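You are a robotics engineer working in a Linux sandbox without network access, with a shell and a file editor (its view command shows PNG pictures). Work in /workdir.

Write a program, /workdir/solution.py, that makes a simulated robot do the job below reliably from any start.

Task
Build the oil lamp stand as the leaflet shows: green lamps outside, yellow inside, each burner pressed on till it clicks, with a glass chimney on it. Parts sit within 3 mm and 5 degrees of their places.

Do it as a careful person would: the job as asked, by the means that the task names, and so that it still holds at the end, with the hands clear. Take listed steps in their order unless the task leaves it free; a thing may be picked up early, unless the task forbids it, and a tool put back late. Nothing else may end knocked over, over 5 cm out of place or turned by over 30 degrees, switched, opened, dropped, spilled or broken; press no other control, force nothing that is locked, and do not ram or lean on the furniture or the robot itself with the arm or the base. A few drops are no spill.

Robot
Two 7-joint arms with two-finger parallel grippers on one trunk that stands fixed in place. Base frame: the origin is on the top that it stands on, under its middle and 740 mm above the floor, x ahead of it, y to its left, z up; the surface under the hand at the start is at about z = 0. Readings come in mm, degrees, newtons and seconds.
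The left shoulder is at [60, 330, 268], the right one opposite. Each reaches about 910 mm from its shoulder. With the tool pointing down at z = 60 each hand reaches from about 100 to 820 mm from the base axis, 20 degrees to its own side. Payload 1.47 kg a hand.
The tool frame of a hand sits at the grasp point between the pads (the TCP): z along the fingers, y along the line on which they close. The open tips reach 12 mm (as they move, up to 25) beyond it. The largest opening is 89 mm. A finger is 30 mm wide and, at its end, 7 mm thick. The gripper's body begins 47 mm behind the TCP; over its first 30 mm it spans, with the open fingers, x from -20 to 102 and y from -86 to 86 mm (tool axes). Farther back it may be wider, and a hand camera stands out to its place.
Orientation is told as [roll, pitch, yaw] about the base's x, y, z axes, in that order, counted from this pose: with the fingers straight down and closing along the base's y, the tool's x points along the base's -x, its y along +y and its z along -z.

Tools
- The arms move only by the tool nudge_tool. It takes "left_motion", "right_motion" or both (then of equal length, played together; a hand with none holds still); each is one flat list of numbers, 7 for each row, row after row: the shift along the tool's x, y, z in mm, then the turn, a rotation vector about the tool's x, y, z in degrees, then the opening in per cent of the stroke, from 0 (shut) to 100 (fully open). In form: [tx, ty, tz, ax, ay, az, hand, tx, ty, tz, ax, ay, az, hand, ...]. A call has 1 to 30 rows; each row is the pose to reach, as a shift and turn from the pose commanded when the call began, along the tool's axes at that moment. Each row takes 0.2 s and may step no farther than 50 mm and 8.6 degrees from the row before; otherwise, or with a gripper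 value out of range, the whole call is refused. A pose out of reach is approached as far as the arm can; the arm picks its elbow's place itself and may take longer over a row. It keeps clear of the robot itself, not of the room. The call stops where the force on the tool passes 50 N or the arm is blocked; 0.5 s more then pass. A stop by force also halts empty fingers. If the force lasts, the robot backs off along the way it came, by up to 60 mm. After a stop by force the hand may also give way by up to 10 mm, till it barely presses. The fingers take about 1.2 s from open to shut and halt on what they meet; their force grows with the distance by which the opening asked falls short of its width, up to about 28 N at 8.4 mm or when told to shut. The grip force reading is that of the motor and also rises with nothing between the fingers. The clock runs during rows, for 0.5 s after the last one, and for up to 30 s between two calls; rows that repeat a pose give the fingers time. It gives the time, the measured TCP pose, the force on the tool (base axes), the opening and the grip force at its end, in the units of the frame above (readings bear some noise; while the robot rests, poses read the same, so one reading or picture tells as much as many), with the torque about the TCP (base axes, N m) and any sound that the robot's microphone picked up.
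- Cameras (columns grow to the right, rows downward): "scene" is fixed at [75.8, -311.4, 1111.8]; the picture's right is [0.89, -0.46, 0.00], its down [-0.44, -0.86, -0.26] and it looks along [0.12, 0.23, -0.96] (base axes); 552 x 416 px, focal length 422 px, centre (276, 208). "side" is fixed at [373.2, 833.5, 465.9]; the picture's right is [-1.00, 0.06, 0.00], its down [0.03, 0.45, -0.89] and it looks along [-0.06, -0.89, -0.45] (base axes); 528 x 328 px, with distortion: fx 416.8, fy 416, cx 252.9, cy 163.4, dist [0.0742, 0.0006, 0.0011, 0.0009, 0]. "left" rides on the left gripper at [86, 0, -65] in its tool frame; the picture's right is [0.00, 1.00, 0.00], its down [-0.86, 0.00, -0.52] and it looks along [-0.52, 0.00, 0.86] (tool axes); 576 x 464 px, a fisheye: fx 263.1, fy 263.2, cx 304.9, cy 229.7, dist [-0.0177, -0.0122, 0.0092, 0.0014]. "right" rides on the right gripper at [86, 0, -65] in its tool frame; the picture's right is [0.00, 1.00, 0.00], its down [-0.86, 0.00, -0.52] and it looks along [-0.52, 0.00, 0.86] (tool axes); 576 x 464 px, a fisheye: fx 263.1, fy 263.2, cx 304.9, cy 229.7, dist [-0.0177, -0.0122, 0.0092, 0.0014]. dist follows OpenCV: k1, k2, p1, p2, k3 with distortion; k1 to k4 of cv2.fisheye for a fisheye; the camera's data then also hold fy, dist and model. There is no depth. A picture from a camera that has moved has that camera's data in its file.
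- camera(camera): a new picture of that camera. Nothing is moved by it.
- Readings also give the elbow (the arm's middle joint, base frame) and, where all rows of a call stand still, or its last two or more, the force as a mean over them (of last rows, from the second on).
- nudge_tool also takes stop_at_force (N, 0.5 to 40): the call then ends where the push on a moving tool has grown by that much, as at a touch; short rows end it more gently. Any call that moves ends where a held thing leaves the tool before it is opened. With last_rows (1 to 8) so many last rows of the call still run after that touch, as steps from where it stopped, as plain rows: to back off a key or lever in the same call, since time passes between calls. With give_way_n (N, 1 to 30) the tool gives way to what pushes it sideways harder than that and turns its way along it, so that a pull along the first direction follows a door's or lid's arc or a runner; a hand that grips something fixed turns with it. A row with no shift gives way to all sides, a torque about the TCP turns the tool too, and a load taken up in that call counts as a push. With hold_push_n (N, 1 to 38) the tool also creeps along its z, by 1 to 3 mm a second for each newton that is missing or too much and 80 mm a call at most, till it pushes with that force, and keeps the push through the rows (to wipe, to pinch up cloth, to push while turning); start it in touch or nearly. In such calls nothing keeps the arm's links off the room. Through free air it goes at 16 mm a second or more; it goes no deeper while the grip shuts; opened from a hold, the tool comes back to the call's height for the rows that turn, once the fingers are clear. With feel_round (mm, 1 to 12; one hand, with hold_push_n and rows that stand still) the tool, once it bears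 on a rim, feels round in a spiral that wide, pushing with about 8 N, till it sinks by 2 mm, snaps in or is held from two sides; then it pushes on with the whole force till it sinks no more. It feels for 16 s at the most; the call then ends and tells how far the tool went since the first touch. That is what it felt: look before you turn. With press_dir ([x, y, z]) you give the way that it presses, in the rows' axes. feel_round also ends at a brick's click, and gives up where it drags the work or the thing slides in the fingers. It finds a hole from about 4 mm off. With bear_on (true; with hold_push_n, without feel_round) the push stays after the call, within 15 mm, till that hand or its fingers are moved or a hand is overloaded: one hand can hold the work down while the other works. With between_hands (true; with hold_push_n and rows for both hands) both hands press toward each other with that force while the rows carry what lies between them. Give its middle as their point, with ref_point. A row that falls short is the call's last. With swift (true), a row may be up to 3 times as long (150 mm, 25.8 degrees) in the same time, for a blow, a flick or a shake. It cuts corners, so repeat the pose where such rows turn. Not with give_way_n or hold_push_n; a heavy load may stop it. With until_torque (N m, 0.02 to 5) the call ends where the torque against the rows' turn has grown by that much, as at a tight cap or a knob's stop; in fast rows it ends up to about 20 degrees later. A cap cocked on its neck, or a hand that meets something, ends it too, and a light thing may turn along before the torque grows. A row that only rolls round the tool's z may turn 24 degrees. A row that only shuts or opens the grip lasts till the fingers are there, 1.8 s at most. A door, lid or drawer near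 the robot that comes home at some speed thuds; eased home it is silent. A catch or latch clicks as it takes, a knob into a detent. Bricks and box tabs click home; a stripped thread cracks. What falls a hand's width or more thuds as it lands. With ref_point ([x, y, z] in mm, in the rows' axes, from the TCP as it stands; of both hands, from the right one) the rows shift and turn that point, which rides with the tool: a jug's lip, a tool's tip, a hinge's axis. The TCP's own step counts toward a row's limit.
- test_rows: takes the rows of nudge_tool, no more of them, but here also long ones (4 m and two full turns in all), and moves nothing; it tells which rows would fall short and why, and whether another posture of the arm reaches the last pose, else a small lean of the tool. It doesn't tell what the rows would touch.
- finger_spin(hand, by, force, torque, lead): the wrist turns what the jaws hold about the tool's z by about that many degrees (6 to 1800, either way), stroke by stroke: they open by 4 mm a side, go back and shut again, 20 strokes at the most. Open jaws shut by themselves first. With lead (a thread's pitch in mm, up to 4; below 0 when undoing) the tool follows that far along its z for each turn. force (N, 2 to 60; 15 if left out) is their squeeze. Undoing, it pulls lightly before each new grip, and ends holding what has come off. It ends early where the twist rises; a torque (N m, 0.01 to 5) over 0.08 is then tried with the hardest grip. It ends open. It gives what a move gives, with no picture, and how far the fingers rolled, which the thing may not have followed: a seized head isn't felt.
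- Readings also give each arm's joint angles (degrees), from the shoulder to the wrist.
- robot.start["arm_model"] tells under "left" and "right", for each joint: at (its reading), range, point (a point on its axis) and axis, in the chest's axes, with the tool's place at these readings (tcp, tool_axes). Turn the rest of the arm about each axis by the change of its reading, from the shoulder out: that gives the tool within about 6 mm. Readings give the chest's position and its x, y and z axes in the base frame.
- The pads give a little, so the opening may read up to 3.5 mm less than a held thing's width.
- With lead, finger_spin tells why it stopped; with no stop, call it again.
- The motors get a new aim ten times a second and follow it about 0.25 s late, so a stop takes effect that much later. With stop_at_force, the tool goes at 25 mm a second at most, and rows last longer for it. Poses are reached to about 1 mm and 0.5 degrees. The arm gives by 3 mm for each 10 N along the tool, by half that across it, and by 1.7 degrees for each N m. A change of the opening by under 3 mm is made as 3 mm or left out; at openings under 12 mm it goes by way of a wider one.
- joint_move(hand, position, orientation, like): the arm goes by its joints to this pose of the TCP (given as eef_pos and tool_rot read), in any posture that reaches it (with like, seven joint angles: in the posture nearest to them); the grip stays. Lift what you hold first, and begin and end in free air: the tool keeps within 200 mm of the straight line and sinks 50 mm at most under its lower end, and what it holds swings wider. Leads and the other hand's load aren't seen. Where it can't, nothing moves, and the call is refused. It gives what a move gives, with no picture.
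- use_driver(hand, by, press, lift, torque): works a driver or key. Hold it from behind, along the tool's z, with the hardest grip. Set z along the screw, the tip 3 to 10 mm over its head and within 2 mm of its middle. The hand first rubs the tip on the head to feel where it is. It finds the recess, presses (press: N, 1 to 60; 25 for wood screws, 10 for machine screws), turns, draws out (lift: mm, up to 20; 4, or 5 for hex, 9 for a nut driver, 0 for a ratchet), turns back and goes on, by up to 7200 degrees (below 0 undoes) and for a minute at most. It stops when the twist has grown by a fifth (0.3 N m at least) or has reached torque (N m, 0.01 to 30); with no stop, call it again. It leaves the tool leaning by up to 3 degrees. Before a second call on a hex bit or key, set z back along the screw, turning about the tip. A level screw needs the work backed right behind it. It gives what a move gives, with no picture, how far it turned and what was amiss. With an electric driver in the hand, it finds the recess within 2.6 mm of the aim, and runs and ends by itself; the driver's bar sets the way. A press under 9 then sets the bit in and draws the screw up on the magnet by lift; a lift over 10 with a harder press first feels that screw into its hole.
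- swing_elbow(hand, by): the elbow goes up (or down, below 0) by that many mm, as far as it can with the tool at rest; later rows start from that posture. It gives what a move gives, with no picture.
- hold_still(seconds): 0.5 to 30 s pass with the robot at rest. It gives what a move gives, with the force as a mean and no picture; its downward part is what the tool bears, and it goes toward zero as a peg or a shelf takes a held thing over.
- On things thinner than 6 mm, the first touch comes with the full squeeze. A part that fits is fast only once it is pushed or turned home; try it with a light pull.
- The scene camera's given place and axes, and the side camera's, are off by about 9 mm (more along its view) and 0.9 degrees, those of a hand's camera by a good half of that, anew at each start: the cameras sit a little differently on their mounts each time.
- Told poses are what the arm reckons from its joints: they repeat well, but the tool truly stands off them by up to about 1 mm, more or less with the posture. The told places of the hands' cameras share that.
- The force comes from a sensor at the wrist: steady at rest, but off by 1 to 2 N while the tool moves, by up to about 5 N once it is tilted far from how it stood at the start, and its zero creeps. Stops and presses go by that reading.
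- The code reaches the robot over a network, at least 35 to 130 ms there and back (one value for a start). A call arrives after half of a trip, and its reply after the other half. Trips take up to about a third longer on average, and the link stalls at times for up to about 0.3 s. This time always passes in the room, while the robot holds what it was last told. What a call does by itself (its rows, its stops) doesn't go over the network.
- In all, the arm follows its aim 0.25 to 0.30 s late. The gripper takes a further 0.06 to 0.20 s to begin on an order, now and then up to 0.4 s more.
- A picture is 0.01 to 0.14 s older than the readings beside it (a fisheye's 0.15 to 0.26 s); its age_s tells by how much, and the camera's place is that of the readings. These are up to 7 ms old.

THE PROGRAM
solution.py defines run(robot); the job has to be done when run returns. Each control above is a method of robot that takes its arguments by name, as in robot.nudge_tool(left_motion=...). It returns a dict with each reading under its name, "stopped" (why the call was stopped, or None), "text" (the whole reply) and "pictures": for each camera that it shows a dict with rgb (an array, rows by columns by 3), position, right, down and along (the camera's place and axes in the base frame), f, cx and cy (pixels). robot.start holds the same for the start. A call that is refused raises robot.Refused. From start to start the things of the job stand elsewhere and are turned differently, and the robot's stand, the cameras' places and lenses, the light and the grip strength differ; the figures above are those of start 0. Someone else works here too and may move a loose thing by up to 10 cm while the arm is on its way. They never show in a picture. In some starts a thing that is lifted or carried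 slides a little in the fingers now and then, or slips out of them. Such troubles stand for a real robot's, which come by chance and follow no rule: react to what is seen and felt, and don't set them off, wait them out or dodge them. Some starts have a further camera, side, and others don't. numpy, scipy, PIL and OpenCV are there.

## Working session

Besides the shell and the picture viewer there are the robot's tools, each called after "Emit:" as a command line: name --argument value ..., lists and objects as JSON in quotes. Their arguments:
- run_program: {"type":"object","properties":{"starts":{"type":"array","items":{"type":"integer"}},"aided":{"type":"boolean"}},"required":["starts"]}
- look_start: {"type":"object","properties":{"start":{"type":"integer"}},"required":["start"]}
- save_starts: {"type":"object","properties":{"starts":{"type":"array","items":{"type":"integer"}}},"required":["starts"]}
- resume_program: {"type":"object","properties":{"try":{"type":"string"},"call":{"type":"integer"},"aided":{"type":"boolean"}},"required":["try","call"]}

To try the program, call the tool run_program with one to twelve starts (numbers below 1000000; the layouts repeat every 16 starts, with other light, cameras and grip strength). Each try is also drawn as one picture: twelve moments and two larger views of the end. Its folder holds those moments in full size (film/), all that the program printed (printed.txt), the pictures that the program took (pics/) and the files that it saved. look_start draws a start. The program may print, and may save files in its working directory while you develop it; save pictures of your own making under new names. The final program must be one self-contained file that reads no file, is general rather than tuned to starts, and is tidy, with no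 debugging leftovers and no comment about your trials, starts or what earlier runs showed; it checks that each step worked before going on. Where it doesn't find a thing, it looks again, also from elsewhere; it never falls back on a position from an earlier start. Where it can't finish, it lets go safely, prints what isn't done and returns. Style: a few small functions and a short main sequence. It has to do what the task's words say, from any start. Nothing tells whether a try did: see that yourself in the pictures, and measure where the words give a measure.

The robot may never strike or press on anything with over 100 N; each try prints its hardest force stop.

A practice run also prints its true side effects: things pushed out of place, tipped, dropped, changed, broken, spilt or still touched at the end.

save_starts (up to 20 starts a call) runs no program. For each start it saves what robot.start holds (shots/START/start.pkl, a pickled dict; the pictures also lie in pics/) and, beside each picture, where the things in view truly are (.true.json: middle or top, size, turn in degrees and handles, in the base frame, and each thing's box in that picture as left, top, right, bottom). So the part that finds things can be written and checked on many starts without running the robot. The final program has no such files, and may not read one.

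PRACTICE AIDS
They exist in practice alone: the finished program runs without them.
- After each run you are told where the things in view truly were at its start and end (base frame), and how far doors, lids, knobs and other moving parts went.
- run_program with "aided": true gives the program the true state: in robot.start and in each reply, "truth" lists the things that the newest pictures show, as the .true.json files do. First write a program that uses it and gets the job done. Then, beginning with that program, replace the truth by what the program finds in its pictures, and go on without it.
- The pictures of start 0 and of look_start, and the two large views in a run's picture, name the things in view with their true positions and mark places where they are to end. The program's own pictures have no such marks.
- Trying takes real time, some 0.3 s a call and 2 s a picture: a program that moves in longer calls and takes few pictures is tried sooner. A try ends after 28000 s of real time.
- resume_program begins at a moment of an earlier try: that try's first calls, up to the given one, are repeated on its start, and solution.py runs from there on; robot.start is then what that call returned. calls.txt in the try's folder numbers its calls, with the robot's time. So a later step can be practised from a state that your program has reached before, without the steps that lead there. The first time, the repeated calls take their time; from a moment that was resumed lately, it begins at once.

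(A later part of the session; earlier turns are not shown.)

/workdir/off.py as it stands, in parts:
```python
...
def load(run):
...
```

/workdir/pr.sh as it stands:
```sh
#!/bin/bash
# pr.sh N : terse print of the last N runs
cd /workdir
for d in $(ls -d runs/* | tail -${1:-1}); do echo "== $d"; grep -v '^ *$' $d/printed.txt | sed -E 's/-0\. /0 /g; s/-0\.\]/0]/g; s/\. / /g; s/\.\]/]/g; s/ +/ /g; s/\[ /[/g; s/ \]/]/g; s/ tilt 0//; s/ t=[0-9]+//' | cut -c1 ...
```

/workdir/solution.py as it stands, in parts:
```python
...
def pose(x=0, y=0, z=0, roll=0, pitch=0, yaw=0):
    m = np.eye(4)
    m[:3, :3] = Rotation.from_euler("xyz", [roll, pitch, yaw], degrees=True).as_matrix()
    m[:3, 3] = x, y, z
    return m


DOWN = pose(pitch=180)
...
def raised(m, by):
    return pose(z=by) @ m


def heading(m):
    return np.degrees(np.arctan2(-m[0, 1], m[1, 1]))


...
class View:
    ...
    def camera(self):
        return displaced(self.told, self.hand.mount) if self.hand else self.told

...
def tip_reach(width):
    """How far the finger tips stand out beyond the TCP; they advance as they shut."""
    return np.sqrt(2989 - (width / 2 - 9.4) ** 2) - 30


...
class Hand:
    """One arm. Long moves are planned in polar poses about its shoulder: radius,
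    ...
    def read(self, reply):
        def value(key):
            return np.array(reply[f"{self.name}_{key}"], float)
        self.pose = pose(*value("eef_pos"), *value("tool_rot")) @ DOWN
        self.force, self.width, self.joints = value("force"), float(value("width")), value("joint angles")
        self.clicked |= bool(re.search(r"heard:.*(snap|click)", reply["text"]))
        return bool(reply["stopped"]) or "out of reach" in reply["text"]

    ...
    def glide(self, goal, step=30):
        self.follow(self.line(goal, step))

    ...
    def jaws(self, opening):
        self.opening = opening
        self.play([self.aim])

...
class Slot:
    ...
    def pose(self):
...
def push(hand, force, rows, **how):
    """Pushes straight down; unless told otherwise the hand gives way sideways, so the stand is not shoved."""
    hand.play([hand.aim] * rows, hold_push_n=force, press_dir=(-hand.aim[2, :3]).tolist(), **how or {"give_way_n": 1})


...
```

```bash
cd /workdir && ./pr.sh 4 200 | grep -v -E 'see (post|peg)|slid|grip ' | cut -c1-220
```

```text
== runs/018_start17
 rail [188.4 11.8] 80.7 0.93 err[-0.6 -0.2 0] [array([3.54, -0.65, -5.31, -0.08, -0.2 , 0.08]), array([3.59, 1.1 , -4.05, 0.41, -0.28, -0.19])]
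 foot [385.4 -16.3] 95.7 0.67 err[-0.6 -0.3 -0.5]
tay 324 -377 0.72, tay 200 272 0.67, tag 396 318 0.63, tag 255 -299 0.63, bu 440 -332 0.60, bu 524 22 0.59, bu 518 -157 0.58, bu 259 368 0.58, po 138 -432 0.55, po 516 -48 0.53, ch 360 413 0.34, ch 55
 mount [3.15 0.89 -4.25 0.37 -0.24 -0.23] [108]
post [516 -47] -> [368 155 28] [111] plans [(np.float64(6.0), 'left', 0), (np.float64(6.4), 'right', 0)]
 touch [0 -0.5 0.2 0 -0.1 0.2] [-0.4 0.4 0.9] [132]
post [138 -432] -> [403 -187 28] [136] plans [(np.float64(13.0), 'right', 15), (np.float64(10.3), 'right', -15)]
 touch [0.5 -0.1 0 0 0 0] [0.1 0.1 1.1] [160]
rail [188 12] -> [386 -16 90] [164] plans [(np.float64(6.0), 'left', 0), (np.float64(6.0), 'right', 0)]
 see rail [-0.2 -0.9 0 0 0 -0.1] 0.95 err[-0.1 -0.4 0] [175]
 see rail [-0.3 0 0.3 0 0 -0.1] 0.93 err[-0.1 -0.7 0.3] [180]
 see rail [0 0.1 0.2 0 0.1 -0.1] 0.78 err[0.5 -0.2 -0.2] [186]
 touch [0.1 -0.7 -0.2 0 0.1 0] [-0.3 -0.2 -1.9] [189]
 see rail [0.6 0.7 0.2 -0.5 -0.1 -0.1] 0.91 err[0 -0.2 0.2] [193]
tank [395 318] -> [375 100 92] [193] plans [(np.float64(5.6), 'left', 0), (np.float64(10.9), 'left', 15)]
 see tank [0.7 1.2 0 0 0 0] 0.65 err[-0.3 0 0] [199]
 see tank [-1 0.1 1.1 0 -0.4 0] 0.52 err[0.4 -1.3 1.1] [204]
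 see tank [1.1 0.1 0.4 0 -1.3 0] 0.61 err[0.2 0.7 0.3] tilt 1 [210]
 see rail [0.5 0.4 0 0 0 0] 0.9 err[0.4 -0.2 0] [210]
 touch [0.2 0 -11.7 -0.1 -0.1 -0.2] [-0.1 0.3 -0.6] [213]
 push [0.7 0.3 0.7 -0.2 -0.3 -0.3] [0.2 -0.6 5.2] [214]
 see tank [-1.6 -0.9 -0.6 -0.7 -0.2 0] 0.69 err[1.1 0.1 -0.6] [218]
tank [200 272] -> [383 23 92] [218] plans [(np.float64(6.5), 'right', 0), (np.float64(10.7), 'left', 15)]
 [225] nudge_tool ['right hand out of reach, approached as far as the arm can: row 1 (row 1: the arm would meet the other arm; short by 18.0 mm and 0.0 degrees)']
Looking again: the right hand was held up on its way.
 foot [385.5 -16] 95.8 0.25 err[-0.5 0 -0.5]
, in follow
 raise Trouble(f"the {self.name} hand was held up on its way")
<run_path>.Trouble: the right hand was held up on its way
During handling of the above exception, another exception occurred:
Traceback (most recent call last):
 File "solution.py", line 1034, in run
 try: _run(r)
 ~~~~^^^
 File "solution.py", line 997, in run
 build(room)
 ~~~~~^^^^^^
 File "solution.py", line 987, in build
 survey(room)
 ~~~~~~^^^^^^
 File "solution.py", line 728, in survey
 find_stand(views, room)
 ~~~~~~~~~~^^^^^^^^^^^^^
 File "solution.py", line 685, in find_stand
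 raise Trouble("the foot is not to be seen")
<run_path>.Trouble: the foot is not to be seen
== runs/018_start18
 rail [294.2 127.2] 88.9 0.96 err[0.2 0.2 0] [array([-0.72, -1.68, 5.1 , 0.05, 0.56, 0.4]), array([-7.63, 3.22, 1.43, 0.14, -0.24, -0.16])]
 foot [430.9 32.3] 96.1 0.77 err[-0.1 0.3 -0.5]
tay 176 -25 0.81, tay 471 294 0.80, tag 389 600 0.79, tag 515 -316 0.72, bu 474 490 0.69, bu 345 442 0.66, po 279 -121 0.65, po 547 433 0.64, bu 175 -404 0.61, bu 100 -121 0.60, ch 211 380 0.40, ch 12
 mount [-8.05 2.89 1.55 0.11 -0.19 -0.12] [108]
post [548 432] -> [413 203 28] [111] plans [(np.float64(5.8), 'left', 0), (np.float64(10.8), 'left', 15)]
 touch [0.3 -0.4 0.5 0 -0.2 -0.1] [-0.3 0.2 0.4] [131]
post [279 -121] -> [449 -139 28] [135] plans [(np.float64(6.4), 'left', 0), (np.float64(5.7), 'right', 0)]
 touch [0.1 -0.2 0.3 0 0 -0.1] [0.2 -0.2 0.4] [159]
rail [294 127] -> [431 32 90] [163] plans [(np.float64(7.3), 'left', 0), (np.float64(7.8), 'right', 0)]
 see rail [-0.4 -0.3 0 0 0 0.1] 0.98 err[0.5 -0.1 0] [173]
 see rail [0 0 0.9 0 0 -0.1] 0.96 err[-0.2 -0.1 0.9] [178]
 see rail [0.2 0.1 0.9 0 0 -0.1] 0.9 err[0.3 0.1 0.5] [184]
 touch [0.2 -0.5 0.1 0.1 -0.1 0.2] [-0.3 0.1 -0.8] [187]
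 see rail [0.5 0.1 0.7 -0.1 0 -0.4] 0.94 err[0.4 -0.5 0.7] [191]
tank [390 600] -> [419 148 92] [191] plans [(np.float64(5.7), 'left', 0), (np.float64(11.0), 'left', 15)]
 see tank [-0.9 0.2 0 0 0 0] 0.81 err[-0.1 0 0] [198]
 see tank [0.2 0.1 1.4 0 -1.2 0] 0.68 err[0 0.6 1.4] [203]
 see tank [0.9 0.1 0.7 0 -0.9 0] 0.68 err[-0.3 1.3 0.5] [210]
 see rail [0.8 0.4 0 0 0 -0.3] 0.93 err[0.1 -0.3 0] [210]
 touch [1 -0.2 -11.8 0.1 0.1 0.1] [-0.2 -0.3 -0.5] [213]
 push [1.5 -0.3 0.2 -0.1 -0.1 0] [0 0.3 6.4] [214]
 see tank [0.9 0 0.3 -0.1 -0.7 0] 0.76 err[0.7 0.3 0.3] [218]
tank [471 293] -> [427 72 92] [218] plans [(np.float64(6.4), 'left', 0), (np.float64(11.1), 'left', 15)]
 see tank [0.1 0.1 0 0 0 0] 0.87 err[0.8 0.5 0] [224]
 see tank [0.2 0.2 0.7 0 -0.3 0] 0.76 err[0.8 0.4 0.7] [229]
 see tank [0.3 0.2 1.1 0 -1.1 0] 0.67 err[0.4 -0.6 1.3] tilt 1 [235]
 see rail [-1.2 -0.1 0 0 0 0] 0.89 err[0.3 -0.4 0] [235]
 touch [-0.1 -0.7 0.1 -0.1 0.1 -0.1] [-0.4 -0.1 0.4] [238]
 see tank [0.6 -0.3 1.3 -0.2 -1.1 0] 0.79 err[0.3 0.4 1.3] [242]
tank [176 -24] -> [435 -7 92] [242] plans [(np.float64(5.8), 'left', 0), (np.float64(5.8), 'right', 0)]
 see tank [0.1 -0.2 0 0 0 0] 0.8 err[0.4 -0.5 0] [253]
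 see tank [-0.1 0.2 1.5 0 -1.8 0] 0.7 err[-0.3 1.3 1.5] [258]
 see tank [0 0.1 1.4 0 -1.9 0] 0.71 err[0.1 0.9 1.2] [264]
 see rail [0.5 -0.1 0 0 0 -0.1] 0.71 err[0.4 0.1 0] [264]
 touch [0.7 -0.1 0.2 -0.4 -0.2 -0.1] [-0.4 -0.4 0.8] [267]
 see tank [0.5 0 0.9 0.2 -0.9 0] 0.79 err[0.1 -0.2 0.9] [271]
tank [515 -316] -> [443 -84 92] [271] plans [(np.float64(6.0), 'right', 0), (np.float64(11.2), 'right', 15)]
 see tank [0.2 -0.2 0 0 0 0] 0.74 err[0.8 -0.2 0] [277]
 see tank [-0.2 0.2 0.7 0 -1.1 0] 0.69 err[0.3 0.4 0.7] [282]
 see tank [0.6 0.2 0.1 0 -1 0] 0.69 err[0 -1 0] [288]
 see rail [0 0.3 0 0 0 0.1] 0.72 err[0.1 0.1 0] [288]
 touch [0.3 0.9 -0.3 0 -0.2 -0.2] [-0.2 -0.9 0.1] [291]
 see tank [0.1 0.5 0.3 0.4 -0.3 0] 0.76 err[0.9 -0.1 0.3] [295]
burner [476 490] -> [420 148 144] [295] plans [(np.float64(5.8), 'left', 0), (np.float64(10.7), 'left', 15)]
 see burner [-1.5 -0.6 0 0 0 0] 0.82 err[0.2 0.4 -0.5] [304]
 see burner [-0.5 0.1 -0.9 0 1.6 0] 0.66 err[0 0.3 -1.4] [309]
 see burner [-0.5 0.1 -0.8 0 1.8 0] 0.58 err[0.5 0.1 -1.2] [315]
 see tank [0.6 0.3 0 0 0 0] 0.73 err[0.5 0.3 0] [315]
 touch [0.2 -0.7 -1.1 -0.1 0 0.2] [0 0.4 0.3] [318]
 press 10 [0.3 -0.9 -1.4 0.4 0.3 0] [0.2 -0.2 8.9] [324]
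 [325] nudge_tool ['heard: snap, thud', 'stopped in row 4 (left hand): the force on the tool passed its limit at 50 N (the readings are from after the stop); the commanded pose is now the measured one
 press 20 [0.8 -1.7 -1.5 0.1 0 -0.1] [0.1 0.1 -0.4] [325]
 see burner [-0.6 0.3 -1.2 -0.4 1 0] 0.71 err[0.7 -0.2 -1.2] [328]
burner [346 440] -> [428 70 144] [328] plans [(np.float64(5.5), 'left', 0), (np.float64(10.6), 'left', 15)]
 see burner [-1 2.3 0 0 0 0] 0.81 err[-0.2 1 -0.5] [334]
 see burner [-0.5 0.1 -0.6 0 1.7 0] 0.66 err[-0.1 0.1 -1.1] [339]
 see burner [0.3 0.1 -1.2 0 0.1 0] 0.53 err[0.8 0.3 -1.2] [345]
 see tank [-4 2.6 0 0 0 0] 0.14 err[6.5 -81.5 0] [345]
Looking again: the tank is not where it was.
 see burner [-0.6 0.1 -0.4 0 2.9 0] 0.67 err[-0.8 0.4 -1] [352]
 touch [-0.3 -0.3 0.9 0.2 0.1 -0.1] [0.2 0.1 -0.4] [355]
 see burner [-0.5 0 -0.4 -0.1 -0.4 0] 0.77 err[0.3 -0.1 -0.9] [359]
 foot [431.6 32.5] 96.1 0.34 err[0.6 0.5 -0.5]
tay 577 63 0.76, bu 345 442 0.63, bu 100 -121 0.60, bu 175 -404 0.60, ch 211 380 0.39, ch 122 170 0.34, ch 520 -76 0.33, ch 494 -221 0.32, ch 86 -225 0.29, burner [345 442] -> [429 71 144] [435] plans
 see burner [-0.2 0.4 0 0 0 0] 0.82 err[0.2 0.3 -0.5] [441]
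 see burner [-1.1 0.1 -0.6 0 1.7 0] 0.65 err[0.5 -0.2 -1.1] [446]
 see burner [0 0.1 -1.5 0 0.2 0] 0.53 err[0.4 1.3 -1.3] [452]
 see tank [-5.5 3.2 0 0 0 0] 0.14 err[6.6 -82.9 0] [452]
Looking again: the tank is not where it was.
 see burner [-0.9 0.1 -0.7 0 2.1 0] 0.66 err[-0.1 1.3 -1.5] [459]
 touch [-0.1 -0.8 0.8 0 0.1 -0.1] [0.6 0.4 0.3] [462]
 see burner [-1.1 -0.2 -0.3 -0.5 -0.7 0] 0.78 err[-0.3 1 -0.9] [466]
 foot [431.6 33.2] 96.1 0.34 err[0.6 1.2 -0.5]
tay 577 63 0.77, bu 347 442 0.63, bu 100 -121 0.61, bu 175 -404 0.58, ch 211 379 0.39, ch 122 170 0.34, ch 494 -221 0.32, ch 520 -77 0.32, ch 87 -225 0.28, burner [347 442] -> [429 71 144] [542] plans
 see burner [0.1 0.4 0 0 0 0] 0.81 err[-0.2 1 -0.5] [548]
 see burner [-0.8 0.1 -0.7 0 1.9 0] 0.67 err[-0.1 -0.3 -1.2] [553]
 see burner [0.5 0.1 -1.6 0 -0.1 0] 0.53 err[0.2 0.3 -1.7] [559]
 see tank [-4.6 3.1 0 0 0 0] 0.12 err[6.7 -81.2 0] [559]
Looking again: the tank is not where it was.
 see burner [-1 0.1 -0.5 0 3.3 0] 0.68 err[0.1 0.5 -1.8] [566]
 touch [-0.2 -0.2 0.7 0.2 -0.1 0] [0.7 0.4 0.2] [569]
 see burner [-0.7 -0.3 -0.4 -0.4 -0.7 0] 0.77 err[0.5 0.9 -0.9] [573]
 foot [431.6 32.7] 96.1 0.33 err[0.6 0.7 -0.5]
tay 577 63 0.78, bu 347 442 0.63, bu 100 -121 0.60, bu 175 -404 0.59, ch 211 380 0.39, ch 123 170 0.34, ch 520 -77 0.32, ch 494 -221 0.31, ch 86 -225 0.28, burner [347 442] -> [429 71 144] [649] plans
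 see burner [0 0.2 0 0 0 0] 0.81 err[0.5 0.9 -0.5] [655]
 see burner [-0.6 0.1 -0.7 0 1.9 0] 0.67 err[0.6 0.8 -1.2] [660]
 see burner [0.2 0.1 -1.3 0 0.5 0] 0.54 err[0.6 0.4 -1.2] [666]
 see tank [-4.3 3.2 0 0 0 0] 0.14 err[6.6 -81.4 0] [666]
Looking again: the tank is not where it was.
 see burner [-0.5 0.1 -0.8 0 2.4 0] 0.69 err[-0.9 0.5 -1] [673]
 touch [0.4 0 0.4 0.1 0 0.2] [0.7 0.2 0.4] [676]
 see burner [-0.4 -0.4 -0.3 -0.3 -0.4 0] 0.77 err[0.4 0.4 -0.8] [680]
 foot [431.6 32.6] 96.1 0.34 err[0.6 0.6 -0.5]
tay 577 63 0.78, bu 348 441 0.63, bu 100 -121 0.60, bu 175 -404 0.59, ch 211 380 0.39, ch 123 170 0.34, ch 520 -77 0.32, ch 494 -221 0.31, ch 86 -225 0.28, 
== runs/018_start19
 rail [192.3 -263.7] 91.0 0.95 err[0.3 0.3 0] [array([-3.72, 2.82, 1.66, -0.45, -0.3 , -0.41]), array([4.76, -1.05, -1.72, -0.34, -0.43, -0.36])]
 foot [417 -247.6] 89.3 0.77 err[0 0.4 -0.5]
tay 413 163 0.83, tay 425 -523 0.82, bu 209 27 0.71, tag 537 -69 0.70, tag 228 -508 0.70, po 412 -617 0.67, bu 351 -505 0.67, bu 186 101 0.67, po 286 -109 0.64, bu 511 -282 0.62, ch 155 -601 0.47, ch 
 mount [4.07 -1.3 -1.85 -0.37 -0.36 -0.36] [109]
post [286 -110] -> [419 -76 28] [112] plans [(np.float64(6.2), 'left', 0), (np.float64(5.7), 'right', 0)]
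 touch [0.3 0.7 0 -0.2 0.1 0] [0.1 -0.1 0.9] [133]
post [411 -617] -> [415 -420 28] [137] plans [(np.float64(5.8), 'right', 0), (np.float64(10.7), 'right', 15)]
 touch [-0.4 -0.1 0.1 0 0.1 -0.2] [0 0.3 0.6] [158]
rail [192 -264] -> [417 -248 90] [162] plans [(np.float64(16.8), 'left', 15), (np.float64(11.0), 'right', 15), (np.float64(10.1), 'right', -15)]
 see rail [-0.1 0.1 0 0 0 -0.1] 0.97 err[0.2 0.1 0] [168]
 see rail [0.4 0.3 0.2 0 0.1 0.1] 0.93 err[0.1 -0.3 0.2] [173]
 see rail [0.5 0.2 0.2 0 0.1 0.1] 0.9 err[-0.3 0 0] [179]
 touch [0 0.1 -0.4 -0.1 0 0.2] [0 0 -1.6] [182]
 see rail [0.1 0.3 0.4 -0.1 0.1 -0.1] 0.93 err[0 0.4 0.4] [186]
tank [537 -68] -> [419 -131 92] [186] plans [(np.float64(7.5), 'left', 0), (np.float64(6.5), 'right', 0)]
 see tank [0 -0.8 0 0 0 0] 0.81 err[0.5 0 0] [192]
 see tank [0.8 0.3 0.5 0 -0.6 0] 0.72 err[-0.7 -0.7 0.5] [197]
 see tank [0.9 0.3 0.8 0 -1.1 0] 0.68 err[0.8 -0.3 0.8] [203]
 see rail [0.2 0.2 0 0 0 -0.1] 0.0 err[-0.1 0.3 0] [203]
Looking again: the rail is not where it was.
 see tank [1.2 0.3 0.7 0 -1.1 0] 0.66 err[0 0.5 1.1] [211]
 touch [0.4 0.5 -0.2 -0.1 0 0.1] [0 0.2 1.2] [214]
 see tank [1.2 -0.1 0.2 -0.3 -0.8 0] 0.74 err[0.2 0.2 0.2] [218]
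 foot [417.7 -247.3] 89.2 0.33 err[0.7 0.7 -0.5]
tay 414 163 0.82, tay 425 -523 0.77, tag 229 -508 0.71, tag 537 -68 0.68, bu 209 27 0.68, bu 186 100 0.65, bu 351 -506 0.61, bu 511 -282 0.54, ch 155 -601 0.47, ch 324 191 0.43, ch 116 -462 0.40, ch 5
 see tank [-0.7 -0.2 0 0 0 0] 0.8 err[-0.3 0.5 0] [300]
 see tank [0.5 0.2 0.6 0 -0.5 0] 0.7 err[-0.5 -0.6 0.6] [305]
 see tank [0.5 0.2 0.8 0 -0.7 0] 0.64 err[0.9 -0.6 1.2] [311]
 see rail [0.5 -0.5 0 0 0 0] 0.0 err[-0.1 0.2 0] [311]
Looking again: the rail is not where it was.
 see tank [1.2 0.1 0.5 0 -1 0] 0.67 err[1.1 -0.3 0.7] [319]
 touch [-0.1 0.1 0 -0.1 -0.2 0] [-0.1 -0.3 0.4] [322]
 see tank [1.2 0.3 -0.1 0 -0.8 0] 0.72 err[0.8 0 -0.1] [326]
 foot [417.5 -247.3] 89.2 0.32 err[0.5 0.7 -0.5]
tay 413 163 0.82, tay 425 -523 0.77, tag 229 -508 0.70, tag 538 -69 0.69, bu 209 27 0.69, bu 185 100 0.65, bu 351 -506 0.60, bu 511 -282 0.54, ch 156 -601 0.47, ch 324 191 0.44, ch 116 -462 0.40, ch 5
 see tank [-0.7 0.1 0 0 0 0] 0.8 err[-0.1 0.5 0] [408]
 see tank [0.3 0.3 0.5 0 -0.6 0] 0.7 err[0.3 -0.1 0.5] [413]
 see tank [0.3 0.4 0.6 0 -0.6 0] 0.66 err[0.5 0.3 0.7] [419]
 see rail [0.4 -0.6 0 0 0 -0.1] 0.0 err[-0.3 0.4 0] [419]
Looking again: the rail is not where it was.
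 see tank [1.1 0.3 0.5 0 -1.2 0] 0.67 err[0.7 0.2 1.1] [427]
 touch [-0.3 0 0.1 -0.1 0 0.1] [0.2 0 0.6] [430]
 see tank [1.2 0.2 -0.1 0.3 -1.1 0] 0.73 err[0.7 -0.1 -0.1] [434]
 foot [417.7 -247.6] 89.2 0.33 err[0.7 0.4 -0.5]
tay 413 163 0.82, tay 425 -523 0.77, tag 229 -508 0.70, tag 538 -69 0.69, bu 209 27 0.67, bu 185 100 0.65, bu 352 -506 0.61, bu 511 -282 0.56, ch 156 -600 0.47, ch 324 191 0.44, ch 116 -462 0.40, ch 5
 see tank [-0.5 0.1 0 0 0 0] 0.81 err[0.1 0.5 0] [516]
 see tank [0.8 0.3 0.3 0 -0.3 0] 0.7 err[-0.1 -0.6 0.3] [521]
 see tank [0.9 0.4 0.7 0 -0.9 0] 0.66 err[0.4 -0.4 0.4] [527]
 see rail [0.1 -0.7 0 0 0 -0.1] 0.0 err[-0.2 0.4 0] [527]
Looking again: the rail is not where it was.
 see tank [1.4 0.3 0.6 0 -1 0] 0.67 err[0.9 0.2 0.7] [535]
 touch [0 0.3 0 0 0.1 0] [0 0.1 0.8] [538]
 see tank [2 0.4 -0.4 0.5 -1 0] 0.73 err[1.4 -0.2 -0.4] [542]
 foot [417.7 -247.9] 89.2 0.33 err[0.7 0.1 -0.5]
tay 413 163 0.82, tay 425 -523 0.77, tag 229 -508 0.70, tag 538 -68 0.69, bu 209 27 0.69, bu 186 100 0.66, bu 351 -506 0.60, bu 511 -282 0.56, ch 156 -601 0.46, ch 324 191 0.44, ch 116 -462 0.40, ch 5
== runs/018_start7
 rail [201.6 -104.9] 75.9 0.96 err[-0.4 -0.9 0] [array([0.78, 2.83, 11.15, 0.09, 0.1 , 0.51]), array([-1.61, 1.05, 2.62, 0.27, 0.47, 0.13])]
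 foot [366.7 -124.1] 88.4 0.74 err[-1.3 -1.1 -0.5]
tay 620 -431 0.79, tay 231 334 0.76, bu 478 -638 0.74, tag 496 299 0.74, tag 284 -442 0.73, bu 488 -445 0.68, bu 183 164 0.66, po 407 263 0.65, po 485 -169 0.63, bu 87 122 0.59, ch 294 -531 0.50, ch 4
 mount [-1.7 0.54 2.38 0.17 0.45 0.12] [109]
post [405 263] -> [372 48 28] [112] plans [(np.float64(5.8), 'left', 0), (np.float64(12.2), 'right', 0)]
 touch [-0.4 0.1 -0.4 0 0.1 0] [-0.3 0.2 0.5] [133]
post [485 -169] -> [362 -296 28] [137] plans [(np.float64(5.7), 'right', 0), (np.float64(20.9), 'left', 15)]
 touch [0.1 -0.1 0.1 0 0 0] [-0.5 0 1] [161]
rail [201 -105] -> [367 -123 90] [165] plans [(np.float64(6.4), 'left', 0), (np.float64(5.6), 'right', 0)]
 see rail [0.1 -0.6 0 0 0 0] 0.98 err[0 -0.7 0] [171]
 see rail [0.2 0.1 -0.2 0 0 0.1] 0.97 err[0 -1 -0.2] [176]
 see rail [0.4 0.1 -0.3 0 0 0.1] 0.89 err[-1.3 -0.5 -0.2] [182]
 touch [0 0.2 0.1 0 0.1 -0.3] [-0.3 -0.2 -1.3] [185]
 see rail [0.1 0.1 -0.2 0.2 0.1 0.3] 0.95 err[-0.3 -0.7 -0.2] [189]
tank [495 298] -> [370 -7 92] [189] plans [(np.float64(5.9), 'left', 0), (np.float64(11.1), 'left', 15)]
 see tank [2.1 1 0 0 0 0] 0.74 err[0 0 0] [199]
 see tank [0.2 0.1 0.8 0 -0.5 0] 0.68 err[0.6 0.2 0.8] [204]
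 see tank [0.8 0.1 0.7 0 -0.9 0] 0.71 err[0.3 0.4 0.5] [210]
 see rail [0.3 0.3 0 0 0 0.2] 0.97 err[-0.1 -0.9 0] [210]
 touch [-0.5 -0.7 0.2 0.1 -0.1 -0.1] [-0.2 0.5 0.8] [213]
 see tank [-0.3 0.1 0.7 -0.1 -0.4 0] 0.78 err[-0.7 -0.9 0.7] [217]
tank [230 333] -> [368 -85 92] [217] plans [(np.float64(11.5), 'right', 0), (np.float64(10.8), 'left', 15), (np.float64(16.4), 'right', 15), (np.float64(10.6), 'left', -15), (np.float64(17.6), 'right'
 see tank [1.2 1.7 0 0 0 0] 0.89 err[0.5 -0.6 0] [223]
 see tank [1.3 0 0.8 0 -1.7 0] 0.74 err[0.1 -0.2 0.8] [228]
 see tank [1.6 0.1 0.9 0 -1.9 0] 0.7 err[-0.2 -0.5 0.8] tilt 1 [234]
 see rail [0 -0.3 0 0 0 0.1] 0.0 err[-0.4 -0.9 0] [234]
Looking again: the rail is not where it was.
 see tank [1.9 0.1 0.7 0 -1.9 0] 0.7 err[-0.1 0.1 0.8] tilt 1 [241]
 touch [0 -0.4 0.2 -0.1 -0.1 -0.3] [-0.1 0.3 1.6] [244]
 see tank [0.4 0.2 1.7 -0.1 -1.3 0] 0.9 err[0.7 -0.5 1.7] [248]
 foot [367.1 -125.1] 88.4 0.28 err[-0.9 -2.1 -0.5]
", line 832, in locate
 raise Trouble(f"the {thing.kind.name} is not where it was")
<run_path>.Trouble: the rail is not where it was
During handling of the above exception, another exception occurred:
Traceback (most recent call last):
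 File "solution.py", line 1034, in run
 try: _run(r)
 ~~~~^^^
 File "solution.py", line 997, in run
 build(room)
 ~~~~~^^^^^^
 File "solution.py", line 987, in build
 survey(room)
 ~~~~~~^^^^^^
 File "solution.py", line 728, in survey
 find_stand(views, room)
 ~~~~~~~~~~^^^^^^^^^^^^^
 File "solution.py", line 685, in find_stand
 raise Trouble("the foot is not to be seen")
<run_path>.Trouble: the foot is not to be seen
```

```bash
cd /workdir && cat xbase.py; cat ex8.py; cat tr.py; sed -n 318,330p runs/018_start18/calls.txt | cut -c1-200; python3 - <<'EOF'
import pickle
L=pickle.load(open('runs/018_start18/log.pkl','rb'))
print(L[325][2]['text'][:1500])
EOF
```

```text
def mk(robot,name):
    h=Hand.__new__(Hand); h.robot=robot; h.name=name; h.side=1 if name=='left' else -1; h.shoulder=np.array([60,330*h.side,268.]); h.mount=np.zeros(6); h.held=None; h.opening=0
    h.read(robot.hold_still(seconds=0.5)); h.aim=h.pose; return h
def st(h,tag=''):
    r=REC.last; T=[(t['name'][-4:-2],*map(int,t['centre']),t['tilt'],t['yaw']) for t in r.get('truth',[]) if t['centre'][2]>90]
    print(tag,h.pose[:3,3].round(1),h.force,' '.join('%s%d,%d,%d/%d@%d'%t for t in T))
def run(robot):
    h=mk(robot,'left'); g0=h.aim
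    up=pose(347.3,123.5,185,0,0,heading(g0))@DOWN
    def bad(): return 'thud' in h.text
    h.glide(up); h.glide(raised(up,-9),3); h.jaws(55); st(h,'released')
    h.glide(raised(up,15)); h.jaws(33); h.glide(raised(up,6))
    for f in (8,16,24,32,37):
        h.play([h.aim]*6,hold_push_n=f,give_way_n=1); st(h,f); print(h.pose[2,:3].round(3))
        if bad(): return
    h.glide(raised(h.aim,15)); h.jaws(14)
    top=pose(352.7,45.6,150+24.5+3,0,0,93)@DOWN
    h.glide(raised(h.aim,30)); h.glide(raised(top,45))
    for k in range(6):
        h.glide(top); h.play([h.aim]*10,hold_push_n=30,give_way_n=1); st(h,'t2')
        if bad(): return
import pickle,sys,glob,numpy as np
L=pickle.load(open(glob.glob(f'runs/{sys.argv[1]}*/log.pkl')[0],'rb')); a,b=int(sys.argv[2]),int(sys.argv[3]); names=sys.argv[4:]
for i in range(a,b+1):
    k,kw,r=L[i]; T=r.get('truth') or []
    hn='left' if 'left_motion' in kw or 'left' in (kw.get('hand'),kw.get('camera')) else 'right'
    print(i,k,{x:v for x,v in kw.items() if 'motion' not in x and x not in('like','position','orientation','press_dir')},r.get('clock'),r.get(hn+'_eef_pos'),r.get(hn+'_width'),[(t['name'][-4:],*map(int,t['centre']),t['tilt']) for t in T if any(n in t['name'] for n in names) and (t['centre'][2]>60 or 'all' in names)])
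318 472.3 s nudge_tool
319 473.6 s nudge_tool
320 474.9 s nudge_tool
321 476.0 s nudge_tool
322 477.5 s nudge_tool
323 478.8 s nudge_tool
324 480.8 s nudge_tool
325 482.1 s nudge_tool
326 484.0 s nudge_tool
327 485.1 s hold_still
328 485.2 s camera
329 487.6 s joint_move
330 489.3 s nudge_tool
clock: 482.1
left_eef_pos: [421.8, 147.3, 188.2]
left_tool_rot: [-0.1, 0.0, 89.9]
left_force: [0.1, 0.1, -0.4]
left_mean force: [-2.27, 2.2, 15.86]
left_ft_torque: [-0.03, 0.0, -0.02]
left_width: 32.5
left_grasp_force: 0.0
left_joint angles: [34.6, -9.6, -7.5, 134.1, -1.6, 55.3, -62.1]
left_elbow: [65.9, 334.1, 566.1]
right_eef_pos: [175.5, -529.3, 339.9]
right_tool_rot: [0.0, -0.1, -150.0]
right_force: [-0.5, -0.4, 0.1]
right_mean force: [-0.52, -0.42, 0.09]
right_ft_torque: [0.06, -0.08, -0.01]
right_width: 58.4
right_grasp_force: 0.1
right_joint angles: [-53.4, -49.0, -3.7, 137.3, -3.0, 91.6, -85.9]
right_elbow: [-54.1, -181.9, 500.1]
left joints allow a turn about the tool's z of: [110.0, -240.0]
chest position: [0.1, -0.3, 268.1]
chest axes: [[1.0, 0.0, 0.0], [0.0, 1.0, 0.0], [0.0, 0.0, 1.0]]
heard: snap, thud
stops so far: 1, the hardest at 50 N
stopped in row 4 (left hand): the force on the tool passed its limit at 50 N (the readings are from after the stop); the commanded pose is now the measured one
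```

View /workdir/runs/018_start18/film.png

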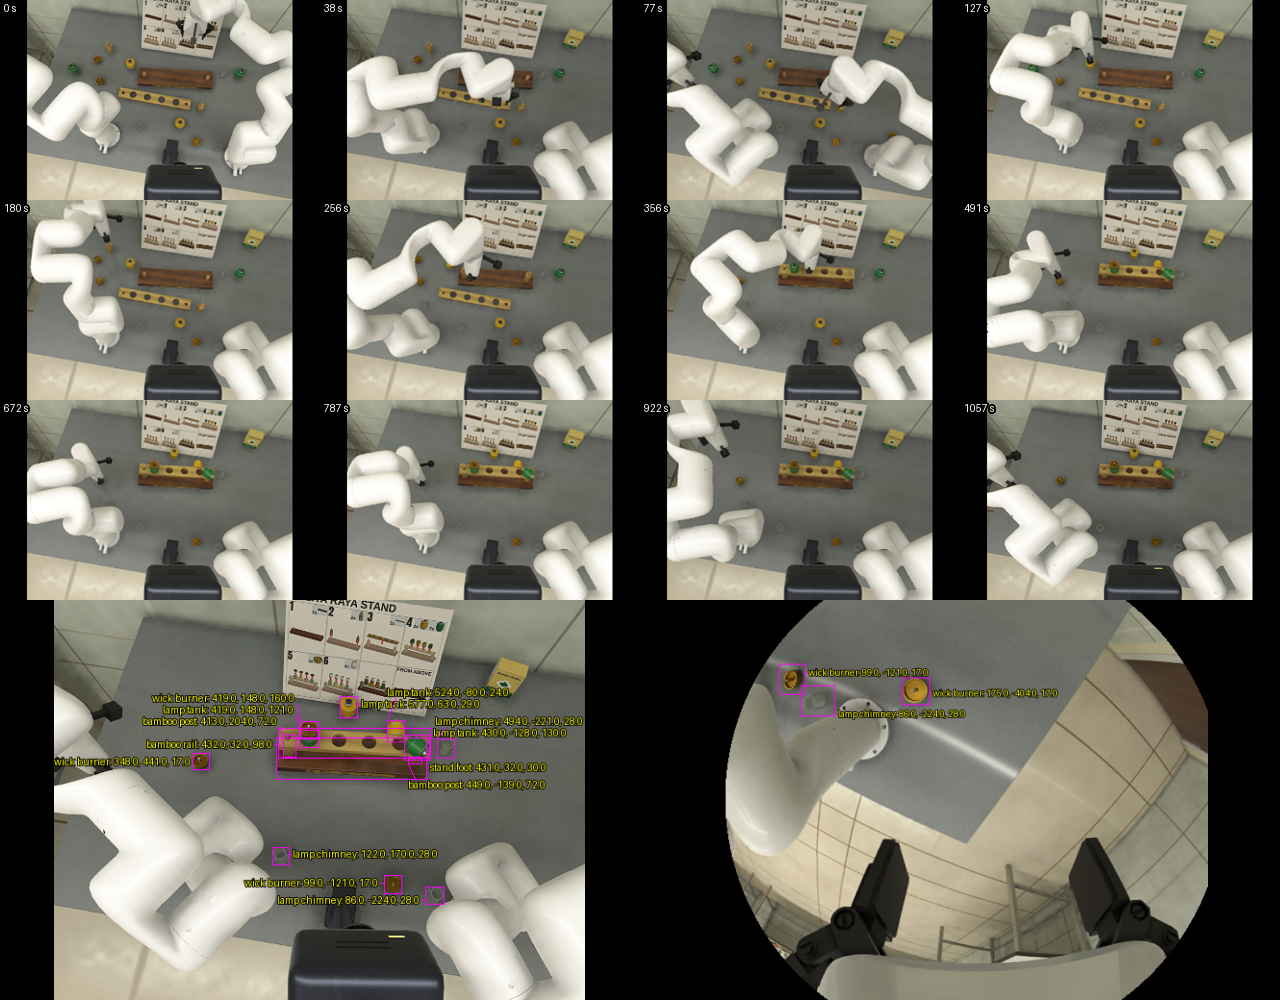

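```bash
cd /workdir && cat > xbase.py <<'EOF'
def mk(robot,name):
    h=Hand.__new__(Hand); h.robot=robot; h.name=name; h.side=1 if name=='left' else -1; h.shoulder=np.array([60,330*h.side,268.]); h.mount=np.zeros(6); h.held=None; h.opening=0; h.clicked=False
    h.read(robot.hold_still(seconds=0.5)); h.aim=h.pose; h.opening=h.width; return h
def st(h,tag=''):
    r=REC.last; T=[(t['name'][-4:-2],*map(int,t['centre']),t['tilt']) for t in r.get('truth',[]) if t['centre'][2]>60]
    print(tag,h.pose[:3,3].round(1),h.force,' '.join('%s%d,%d,%d/%d'%t for t in T))
def bad(): return 'thud' in REC.last['text'] or 'passed its limit' in REC.last['text']
def along(x,z,yaw,w,y=0): return pose(432,32,0,yaw=96)@pose(x,y,z+tip_reach(w),yaw=yaw)@DOWN
EOF
cat > ex9.py <<'EOF'
def run(robot):
    h=mk(robot,'left'); robot.camera(camera='scene'); st(h,'start'); h.jaws(0)
    yaw=90+180*round((heading(h.aim)-186)/180); n=0
    for x in (145,78,0,-78,145,78):
        top=along(x,106+3,yaw,0); h.glide(raised(top,40)); 
        for k in range(3):
            h.glide(top)
            for f in (10,20,30):
                push(h,f,7); n+=1
                if bad(): st(h,'BAD %d x=%d f=%d'%(n,x,f)); return
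        st(h,x); h.glide(raised(top,40))
EOF
cat > x.sh <<'EOF'
#!/bin/bash
cd /workdir; cat src/*.py xbase.py $1 dbg_log.py > solution.py
EOF
chmod +x x.sh; ./x.sh ex9.py
```

```text
(no output)
```

Emit:
resume_program --try "018_start18" --call 191 --aided true

```text
start 18: the program ran to its end; ended at 445 s after 87 calls; force stops 0; side effects: none; picture: runs/019_start18/film.png
truly, at the start (base frame, mm): stand foot middle [431.0, 32.0, 30.0], turned -84.0 degrees; bamboo post middle [547.0, 433.0, 44.0], turned -10.0 degrees; bamboo post middle [279.0, -121.0, 44.0], turned -63.0 degrees; bamboo rail middle [294.0, 127.0, 8.0], turned -91.0 degrees; lamp tank middle [514.0, -316.0, 29.0], turned -111.0 degrees; lamp chimney middle [494.0, -221.0, 28.0], turned -84.0 degrees; lamp tank middle [470.0, 293.0, 29.0], turned 141.0 degrees; lamp chimney middle [211.0, 380.0, 28.0], turned 91.0 degrees; lamp tank middle [176.0, -24.0, 29.0], turned -24.0 degrees; lamp chimney middle [122.0, 170.0, 28.0], turned -67.0 degrees; lamp tank middle [389.0, 600.0, 29.0], turned 157.0 degrees; lamp chimney middle [86.0, -224.0, 28.0], turned 108.0 degrees; wick burner middle [474.0, 489.0, 17.0], turned -154.0 degrees; wick burner middle [175.0, -404.0, 17.0], turned -90.0 degrees; wick burner middle [345.0, 441.0, 17.0], turned -158.0 degrees; wick burner middle [99.0, -121.0, 17.0], turned 43.0 degrees
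truly, at the end (base frame, mm): stand foot middle [430.0, 33.0, 30.0], turned -84.0 degrees; bamboo post middle [411.0, 205.0, 72.0], turned -40.0 degrees; bamboo post middle [448.0, -137.0, 72.0], turned -77.0 degrees; bamboo rail middle [428.0, 35.0, 98.0], turned -84.0 degrees; lamp tank middle [514.0, -316.0, 29.0], turned -111.0 degrees; lamp chimney middle [494.0, -221.0, 28.0], turned -84.0 degrees; lamp tank middle [470.0, 293.0, 29.0], turned 141.0 degrees; lamp chimney middle [211.0, 380.0, 28.0], turned 91.0 degrees; lamp tank middle [176.0, -24.0, 29.0], turned -24.0 degrees; lamp chimney middle [122.0, 170.0, 28.0], turned -67.0 degrees; lamp tank middle [389.0, 600.0, 29.0], turned 157.0 degrees; lamp chimney middle [86.0, -224.0, 28.0], turned 108.0 degrees; wick burner middle [474.0, 489.0, 17.0], turned -154.0 degrees; wick burner middle [175.0, -404.0, 17.0], turned -90.0 degrees; wick burner middle [345.0, 441.0, 17.0], turned -158.0 degrees; wick burner middle [99.0, -121.0, 17.0], turned 43.0 degrees
start [431.   32.1 174.7] [-0.1 -0.2  0. ] po413,204,72/0 po449,-139,72/0 ra431,33,98/0
145 [415.1 176.7 130.2] [ 0.2  0.1 29. ] po413,204,71/0 po449,-138,72/0 ra430,34,98/0
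78 [421.6 111.  130.3] [-0.9 -0.1 30.2] po412,204,72/0 po448,-138,72/0 ra429,34,98/0
0 [428.   35.3 130.2] [-0.3 -0.1 30.2] po412,204,72/0 po448,-138,72/0 ra429,34,98/0
-78 [438.1 -43.6 130.4] [ 1.2  0.1 29.1] po412,204,72/0 po448,-138,72/0 ra429,34,98/0
145 [413.  178.5 130.2] [ 0.5  0.1 29.6] po411,204,71/0 po448,-138,72/0 ra428,34,98/0
78 [419.7 111.9 130.2] [ 0.   0.3 30.8] po411,205,72/0 po448,-137,72/0 ra428,35,98/0
```

```bash
cd /workdir && cat > ex9.py <<'EOF'
def run(robot):
    h=mk(robot,'left'); robot.camera(camera='scene'); st(h,'start'); h.jaws(0)
    yaw=90*round((heading(h.aim)-96)/90); n=0
    for k in range(14):
        top=along(117,150+3,yaw,0)
        T=[t for t in REC.last['truth'] if t['name']=='lamp tank' and t['centre'][2]>100]
        if T: top[:2,3]=T[0]['centre'][:2]
        h.glide(top)
        for f in (10,20,30):
            push(h,f,7); n+=1
            if bad(): st(h,'BAD %d f=%d'%(n,f)); return
        if k%3==0: st(h,k)
EOF
./x.sh ex9.py
```

```text
(no output)
```

Emit:
resume_program --try "018_start18" --call 218 --aided true

```text
start 18: the program ran to its end; ended at 435 s after 59 calls; force stops 0; side effects: pelita tank3 is still touched; picture: runs/020_start18/film.png
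truly, at the start (base frame, mm): stand foot middle [431.0, 32.0, 30.0], turned -84.0 degrees; bamboo post middle [547.0, 433.0, 44.0], turned -10.0 degrees; bamboo post middle [279.0, -121.0, 44.0], turned -63.0 degrees; bamboo rail middle [294.0, 127.0, 8.0], turned -91.0 degrees; lamp tank middle [514.0, -316.0, 29.0], turned -111.0 degrees; lamp chimney middle [494.0, -221.0, 28.0], turned -84.0 degrees; lamp tank middle [470.0, 293.0, 29.0], turned 141.0 degrees; lamp chimney middle [211.0, 380.0, 28.0], turned 91.0 degrees; lamp tank middle [176.0, -24.0, 29.0], turned -24.0 degrees; lamp chimney middle [122.0, 170.0, 28.0], turned -67.0 degrees; lamp tank middle [389.0, 600.0, 29.0], turned 157.0 degrees; lamp chimney middle [86.0, -224.0, 28.0], turned 108.0 degrees; wick burner middle [474.0, 489.0, 17.0], turned -154.0 degrees; wick burner middle [175.0, -404.0, 17.0], turned -90.0 degrees; wick burner middle [345.0, 441.0, 17.0], turned -158.0 degrees; wick burner middle [99.0, -121.0, 17.0], turned 43.0 degrees
truly, at the end (base frame, mm): stand foot middle [431.0, 32.0, 30.0], turned -84.0 degrees; bamboo post middle [412.0, 204.0, 71.0], turned -40.0 degrees; bamboo post middle [448.0, -138.0, 72.0], turned -78.0 degrees; bamboo rail middle [430.0, 32.0, 98.0], turned -84.0 degrees; lamp tank middle [514.0, -316.0, 29.0], turned -111.0 degrees; lamp chimney middle [494.0, -221.0, 28.0], turned -84.0 degrees; lamp tank middle [470.0, 293.0, 29.0], turned 141.0 degrees; lamp chimney middle [211.0, 380.0, 28.0], turned 91.0 degrees; lamp tank middle [176.0, -24.0, 29.0], turned -24.0 degrees; lamp chimney middle [122.0, 170.0, 28.0], turned -67.0 degrees; lamp tank middle [417.0, 149.0, 121.0], turned 97.0 degrees; lamp chimney middle [86.0, -224.0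, 28.0], turned 108.0 degrees; wick burner middle [474.0, 489.0, 17.0], turned -154.0 degrees; wick burner middle [175.0, -404.0, 17.0], turned -90.0 degrees; wick burner middle [345.0, 441.0, 17.0], turned -158.0 degrees; wick burner middle [99.0, -121.0, 17.0], turned 43.0 degrees
start [418.8 148.6 234.3] [-0.1 -0.2 -0.1] po413,204,72/0 po449,-139,72/0 ra431,32,98/0 ta419,148,121/0
0 [419.  147.7 174.2] [-1.5 -0.3 29.9] po413,204,71/0 po449,-139,72/0 ra431,32,98/0 ta420,147,121/0
3 [418.4 148.3 174.5] [-1.2 -0.7 30. ] po413,204,71/0 po449,-139,72/0 ra431,32,98/0 ta419,148,121/0
6 [418.1 148.9 174.4] [-1.  -0.2 29.8] po412,204,71/0 po449,-139,72/0 ra431,32,98/0 ta419,148,121/0
9 [416.9 149.  174.2] [ 0.9  0.3 28.6] po412,204,71/0 po449,-139,72/0 ra430,32,98/0 ta418,149,121/0
12 [416.6 149.4 174.4] [ 0.8  0.2 28.6] po412,204,71/0 po448,-138,72/0 ra430,32,98/0 ta417,149,121/0
```

```bash
cd /workdir && cat > ex9.py <<'EOF'
def run(robot):
    h=mk(robot,'right'); robot.camera(camera='scene'); st(h,'start'); h.jaws(0)
    yaw=90*round((heading(h.aim)-96)/90); n=0
    for x in (-117,-39,39,117,-117):
      for k in range(4):
        top=along(x,150+3,yaw,0)
        T=[t for t in REC.last['truth'] if t['name']=='lamp tank' and np.hypot(*(top[:2,3]-t['centre'][:2]))<20]
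        if T: top[:2,3]=T[0]['centre'][:2]
        if k==0: h.glide(raised(top,25))
        h.glide(top)
        for f in (10,20,30):
            push(h,f,7); n+=1
            if bad(): st(h,'BAD %d f=%d'%(n,f)); return
      st(h,x); h.glide(raised(top,25))
EOF
./x.sh ex9.py
```

```text
(no output)
```

Emit:
resume_program --try "018_start18" --call 295 --aided true

```text
start 18: the program ran to its end; ended at 608 s after 93 calls; force stops 0; side effects: pelita tank1 on the floor; picture: runs/021_start18/film.png
truly, at the start (base frame, mm): stand foot middle [431.0, 32.0, 30.0], turned -84.0 degrees; bamboo post middle [547.0, 433.0, 44.0], turned -10.0 degrees; bamboo post middle [279.0, -121.0, 44.0], turned -63.0 degrees; bamboo rail middle [294.0, 127.0, 8.0], turned -91.0 degrees; lamp tank middle [514.0, -316.0, 29.0], turned -111.0 degrees; lamp chimney middle [494.0, -221.0, 28.0], turned -84.0 degrees; lamp tank middle [470.0, 293.0, 29.0], turned 141.0 degrees; lamp chimney middle [211.0, 380.0, 28.0], turned 91.0 degrees; lamp tank middle [176.0, -24.0, 29.0], turned -24.0 degrees; lamp chimney middle [122.0, 170.0, 28.0], turned -67.0 degrees; lamp tank middle [389.0, 600.0, 29.0], turned 157.0 degrees; lamp chimney middle [86.0, -224.0, 28.0], turned 108.0 degrees; wick burner middle [474.0, 489.0, 17.0], turned -154.0 degrees; wick burner middle [175.0, -404.0, 17.0], turned -90.0 degrees; wick burner middle [345.0, 441.0, 17.0], turned -158.0 degrees; wick burner middle [99.0, -121.0, 17.0], turned 43.0 degrees
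truly, at the end (base frame, mm): stand foot middle [427.0, 24.0, 30.0], turned -85.0 degrees; bamboo post middle [411.0, 195.0, 72.0], turned -39.0 degrees; bamboo post middle [442.0, -148.0, 72.0], turned -84.0 degrees; bamboo rail middle [426.0, 22.0, 98.0], turned -85.0 degrees; lamp tank middle [635.0, 295.0, 29.0], turned -63.0 degrees; lamp chimney middle [494.0, -221.0, 28.0], turned -84.0 degrees; lamp tank middle [-223.0, 14.0, -716.0], turned 169.0 degrees; lamp chimney middle [211.0, 380.0, 28.0], turned 91.0 degrees; lamp tank middle [487.0, -637.0, 24.0], turned -62.0 degrees; lamp chimney middle [122.0, 170.0, 28.0], turned -67.0 degrees; lamp tank middle [764.0, 590.0, 24.0], turned 172.0 degrees; lamp chimney middle [86.0, -224.0, 28.0], turned 108.0 degrees; wick burner middle [474.0, 489.0, 17.0], turned -154.0 degrees; wick burner middle [175.0, -404.0, 17.0], turned -90.0 degrees; wick burner middle [345.0, 441.0, 17.0], turned -158.0 degrees; wick burner middle [99.0, -121.0, 17.0], turned 43.0 degrees
0 ta435,-6,121/0 ta419,148,121/0
-117 [442.7 -84.2 173.8] [-1.2 -0.7 29.2] po413,204,72/0 po449,-139,71/0 ra431,32,98/0 ta443,-84,121/0 ta428,70,121/0 ta435,-6,121/0 ta419,148,121/0
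   [21] nudge_tool ['heard: thud']
   [22] nudge_tool ['heard: thud']
-39 [431.5 -13.3 177.8] [-0.9  0.  28.7] po411,204,72/0 po448,-139,72/0 ra430,32,98/0 ta442,-86,121/0 ta434,-11,125/64
   [45] nudge_tool ['heard: thud, thud']
39 [425.5  67.8  83.7] [-1.6  1.1 26.1] po413,196,72/0 po443,-147,72/0 ra429,25,98/0
117 [417.6 144.1  83.9] [-2.5 -1.8 28.2] po411,195,72/1 po443,-148,72/1 ra428,23,98/1
-117 [437.3 -88.9 129.3] [ 0.  -1.4 28.9] po411,195,72/0 po442,-148,72/0 ra426,22,98/0
```

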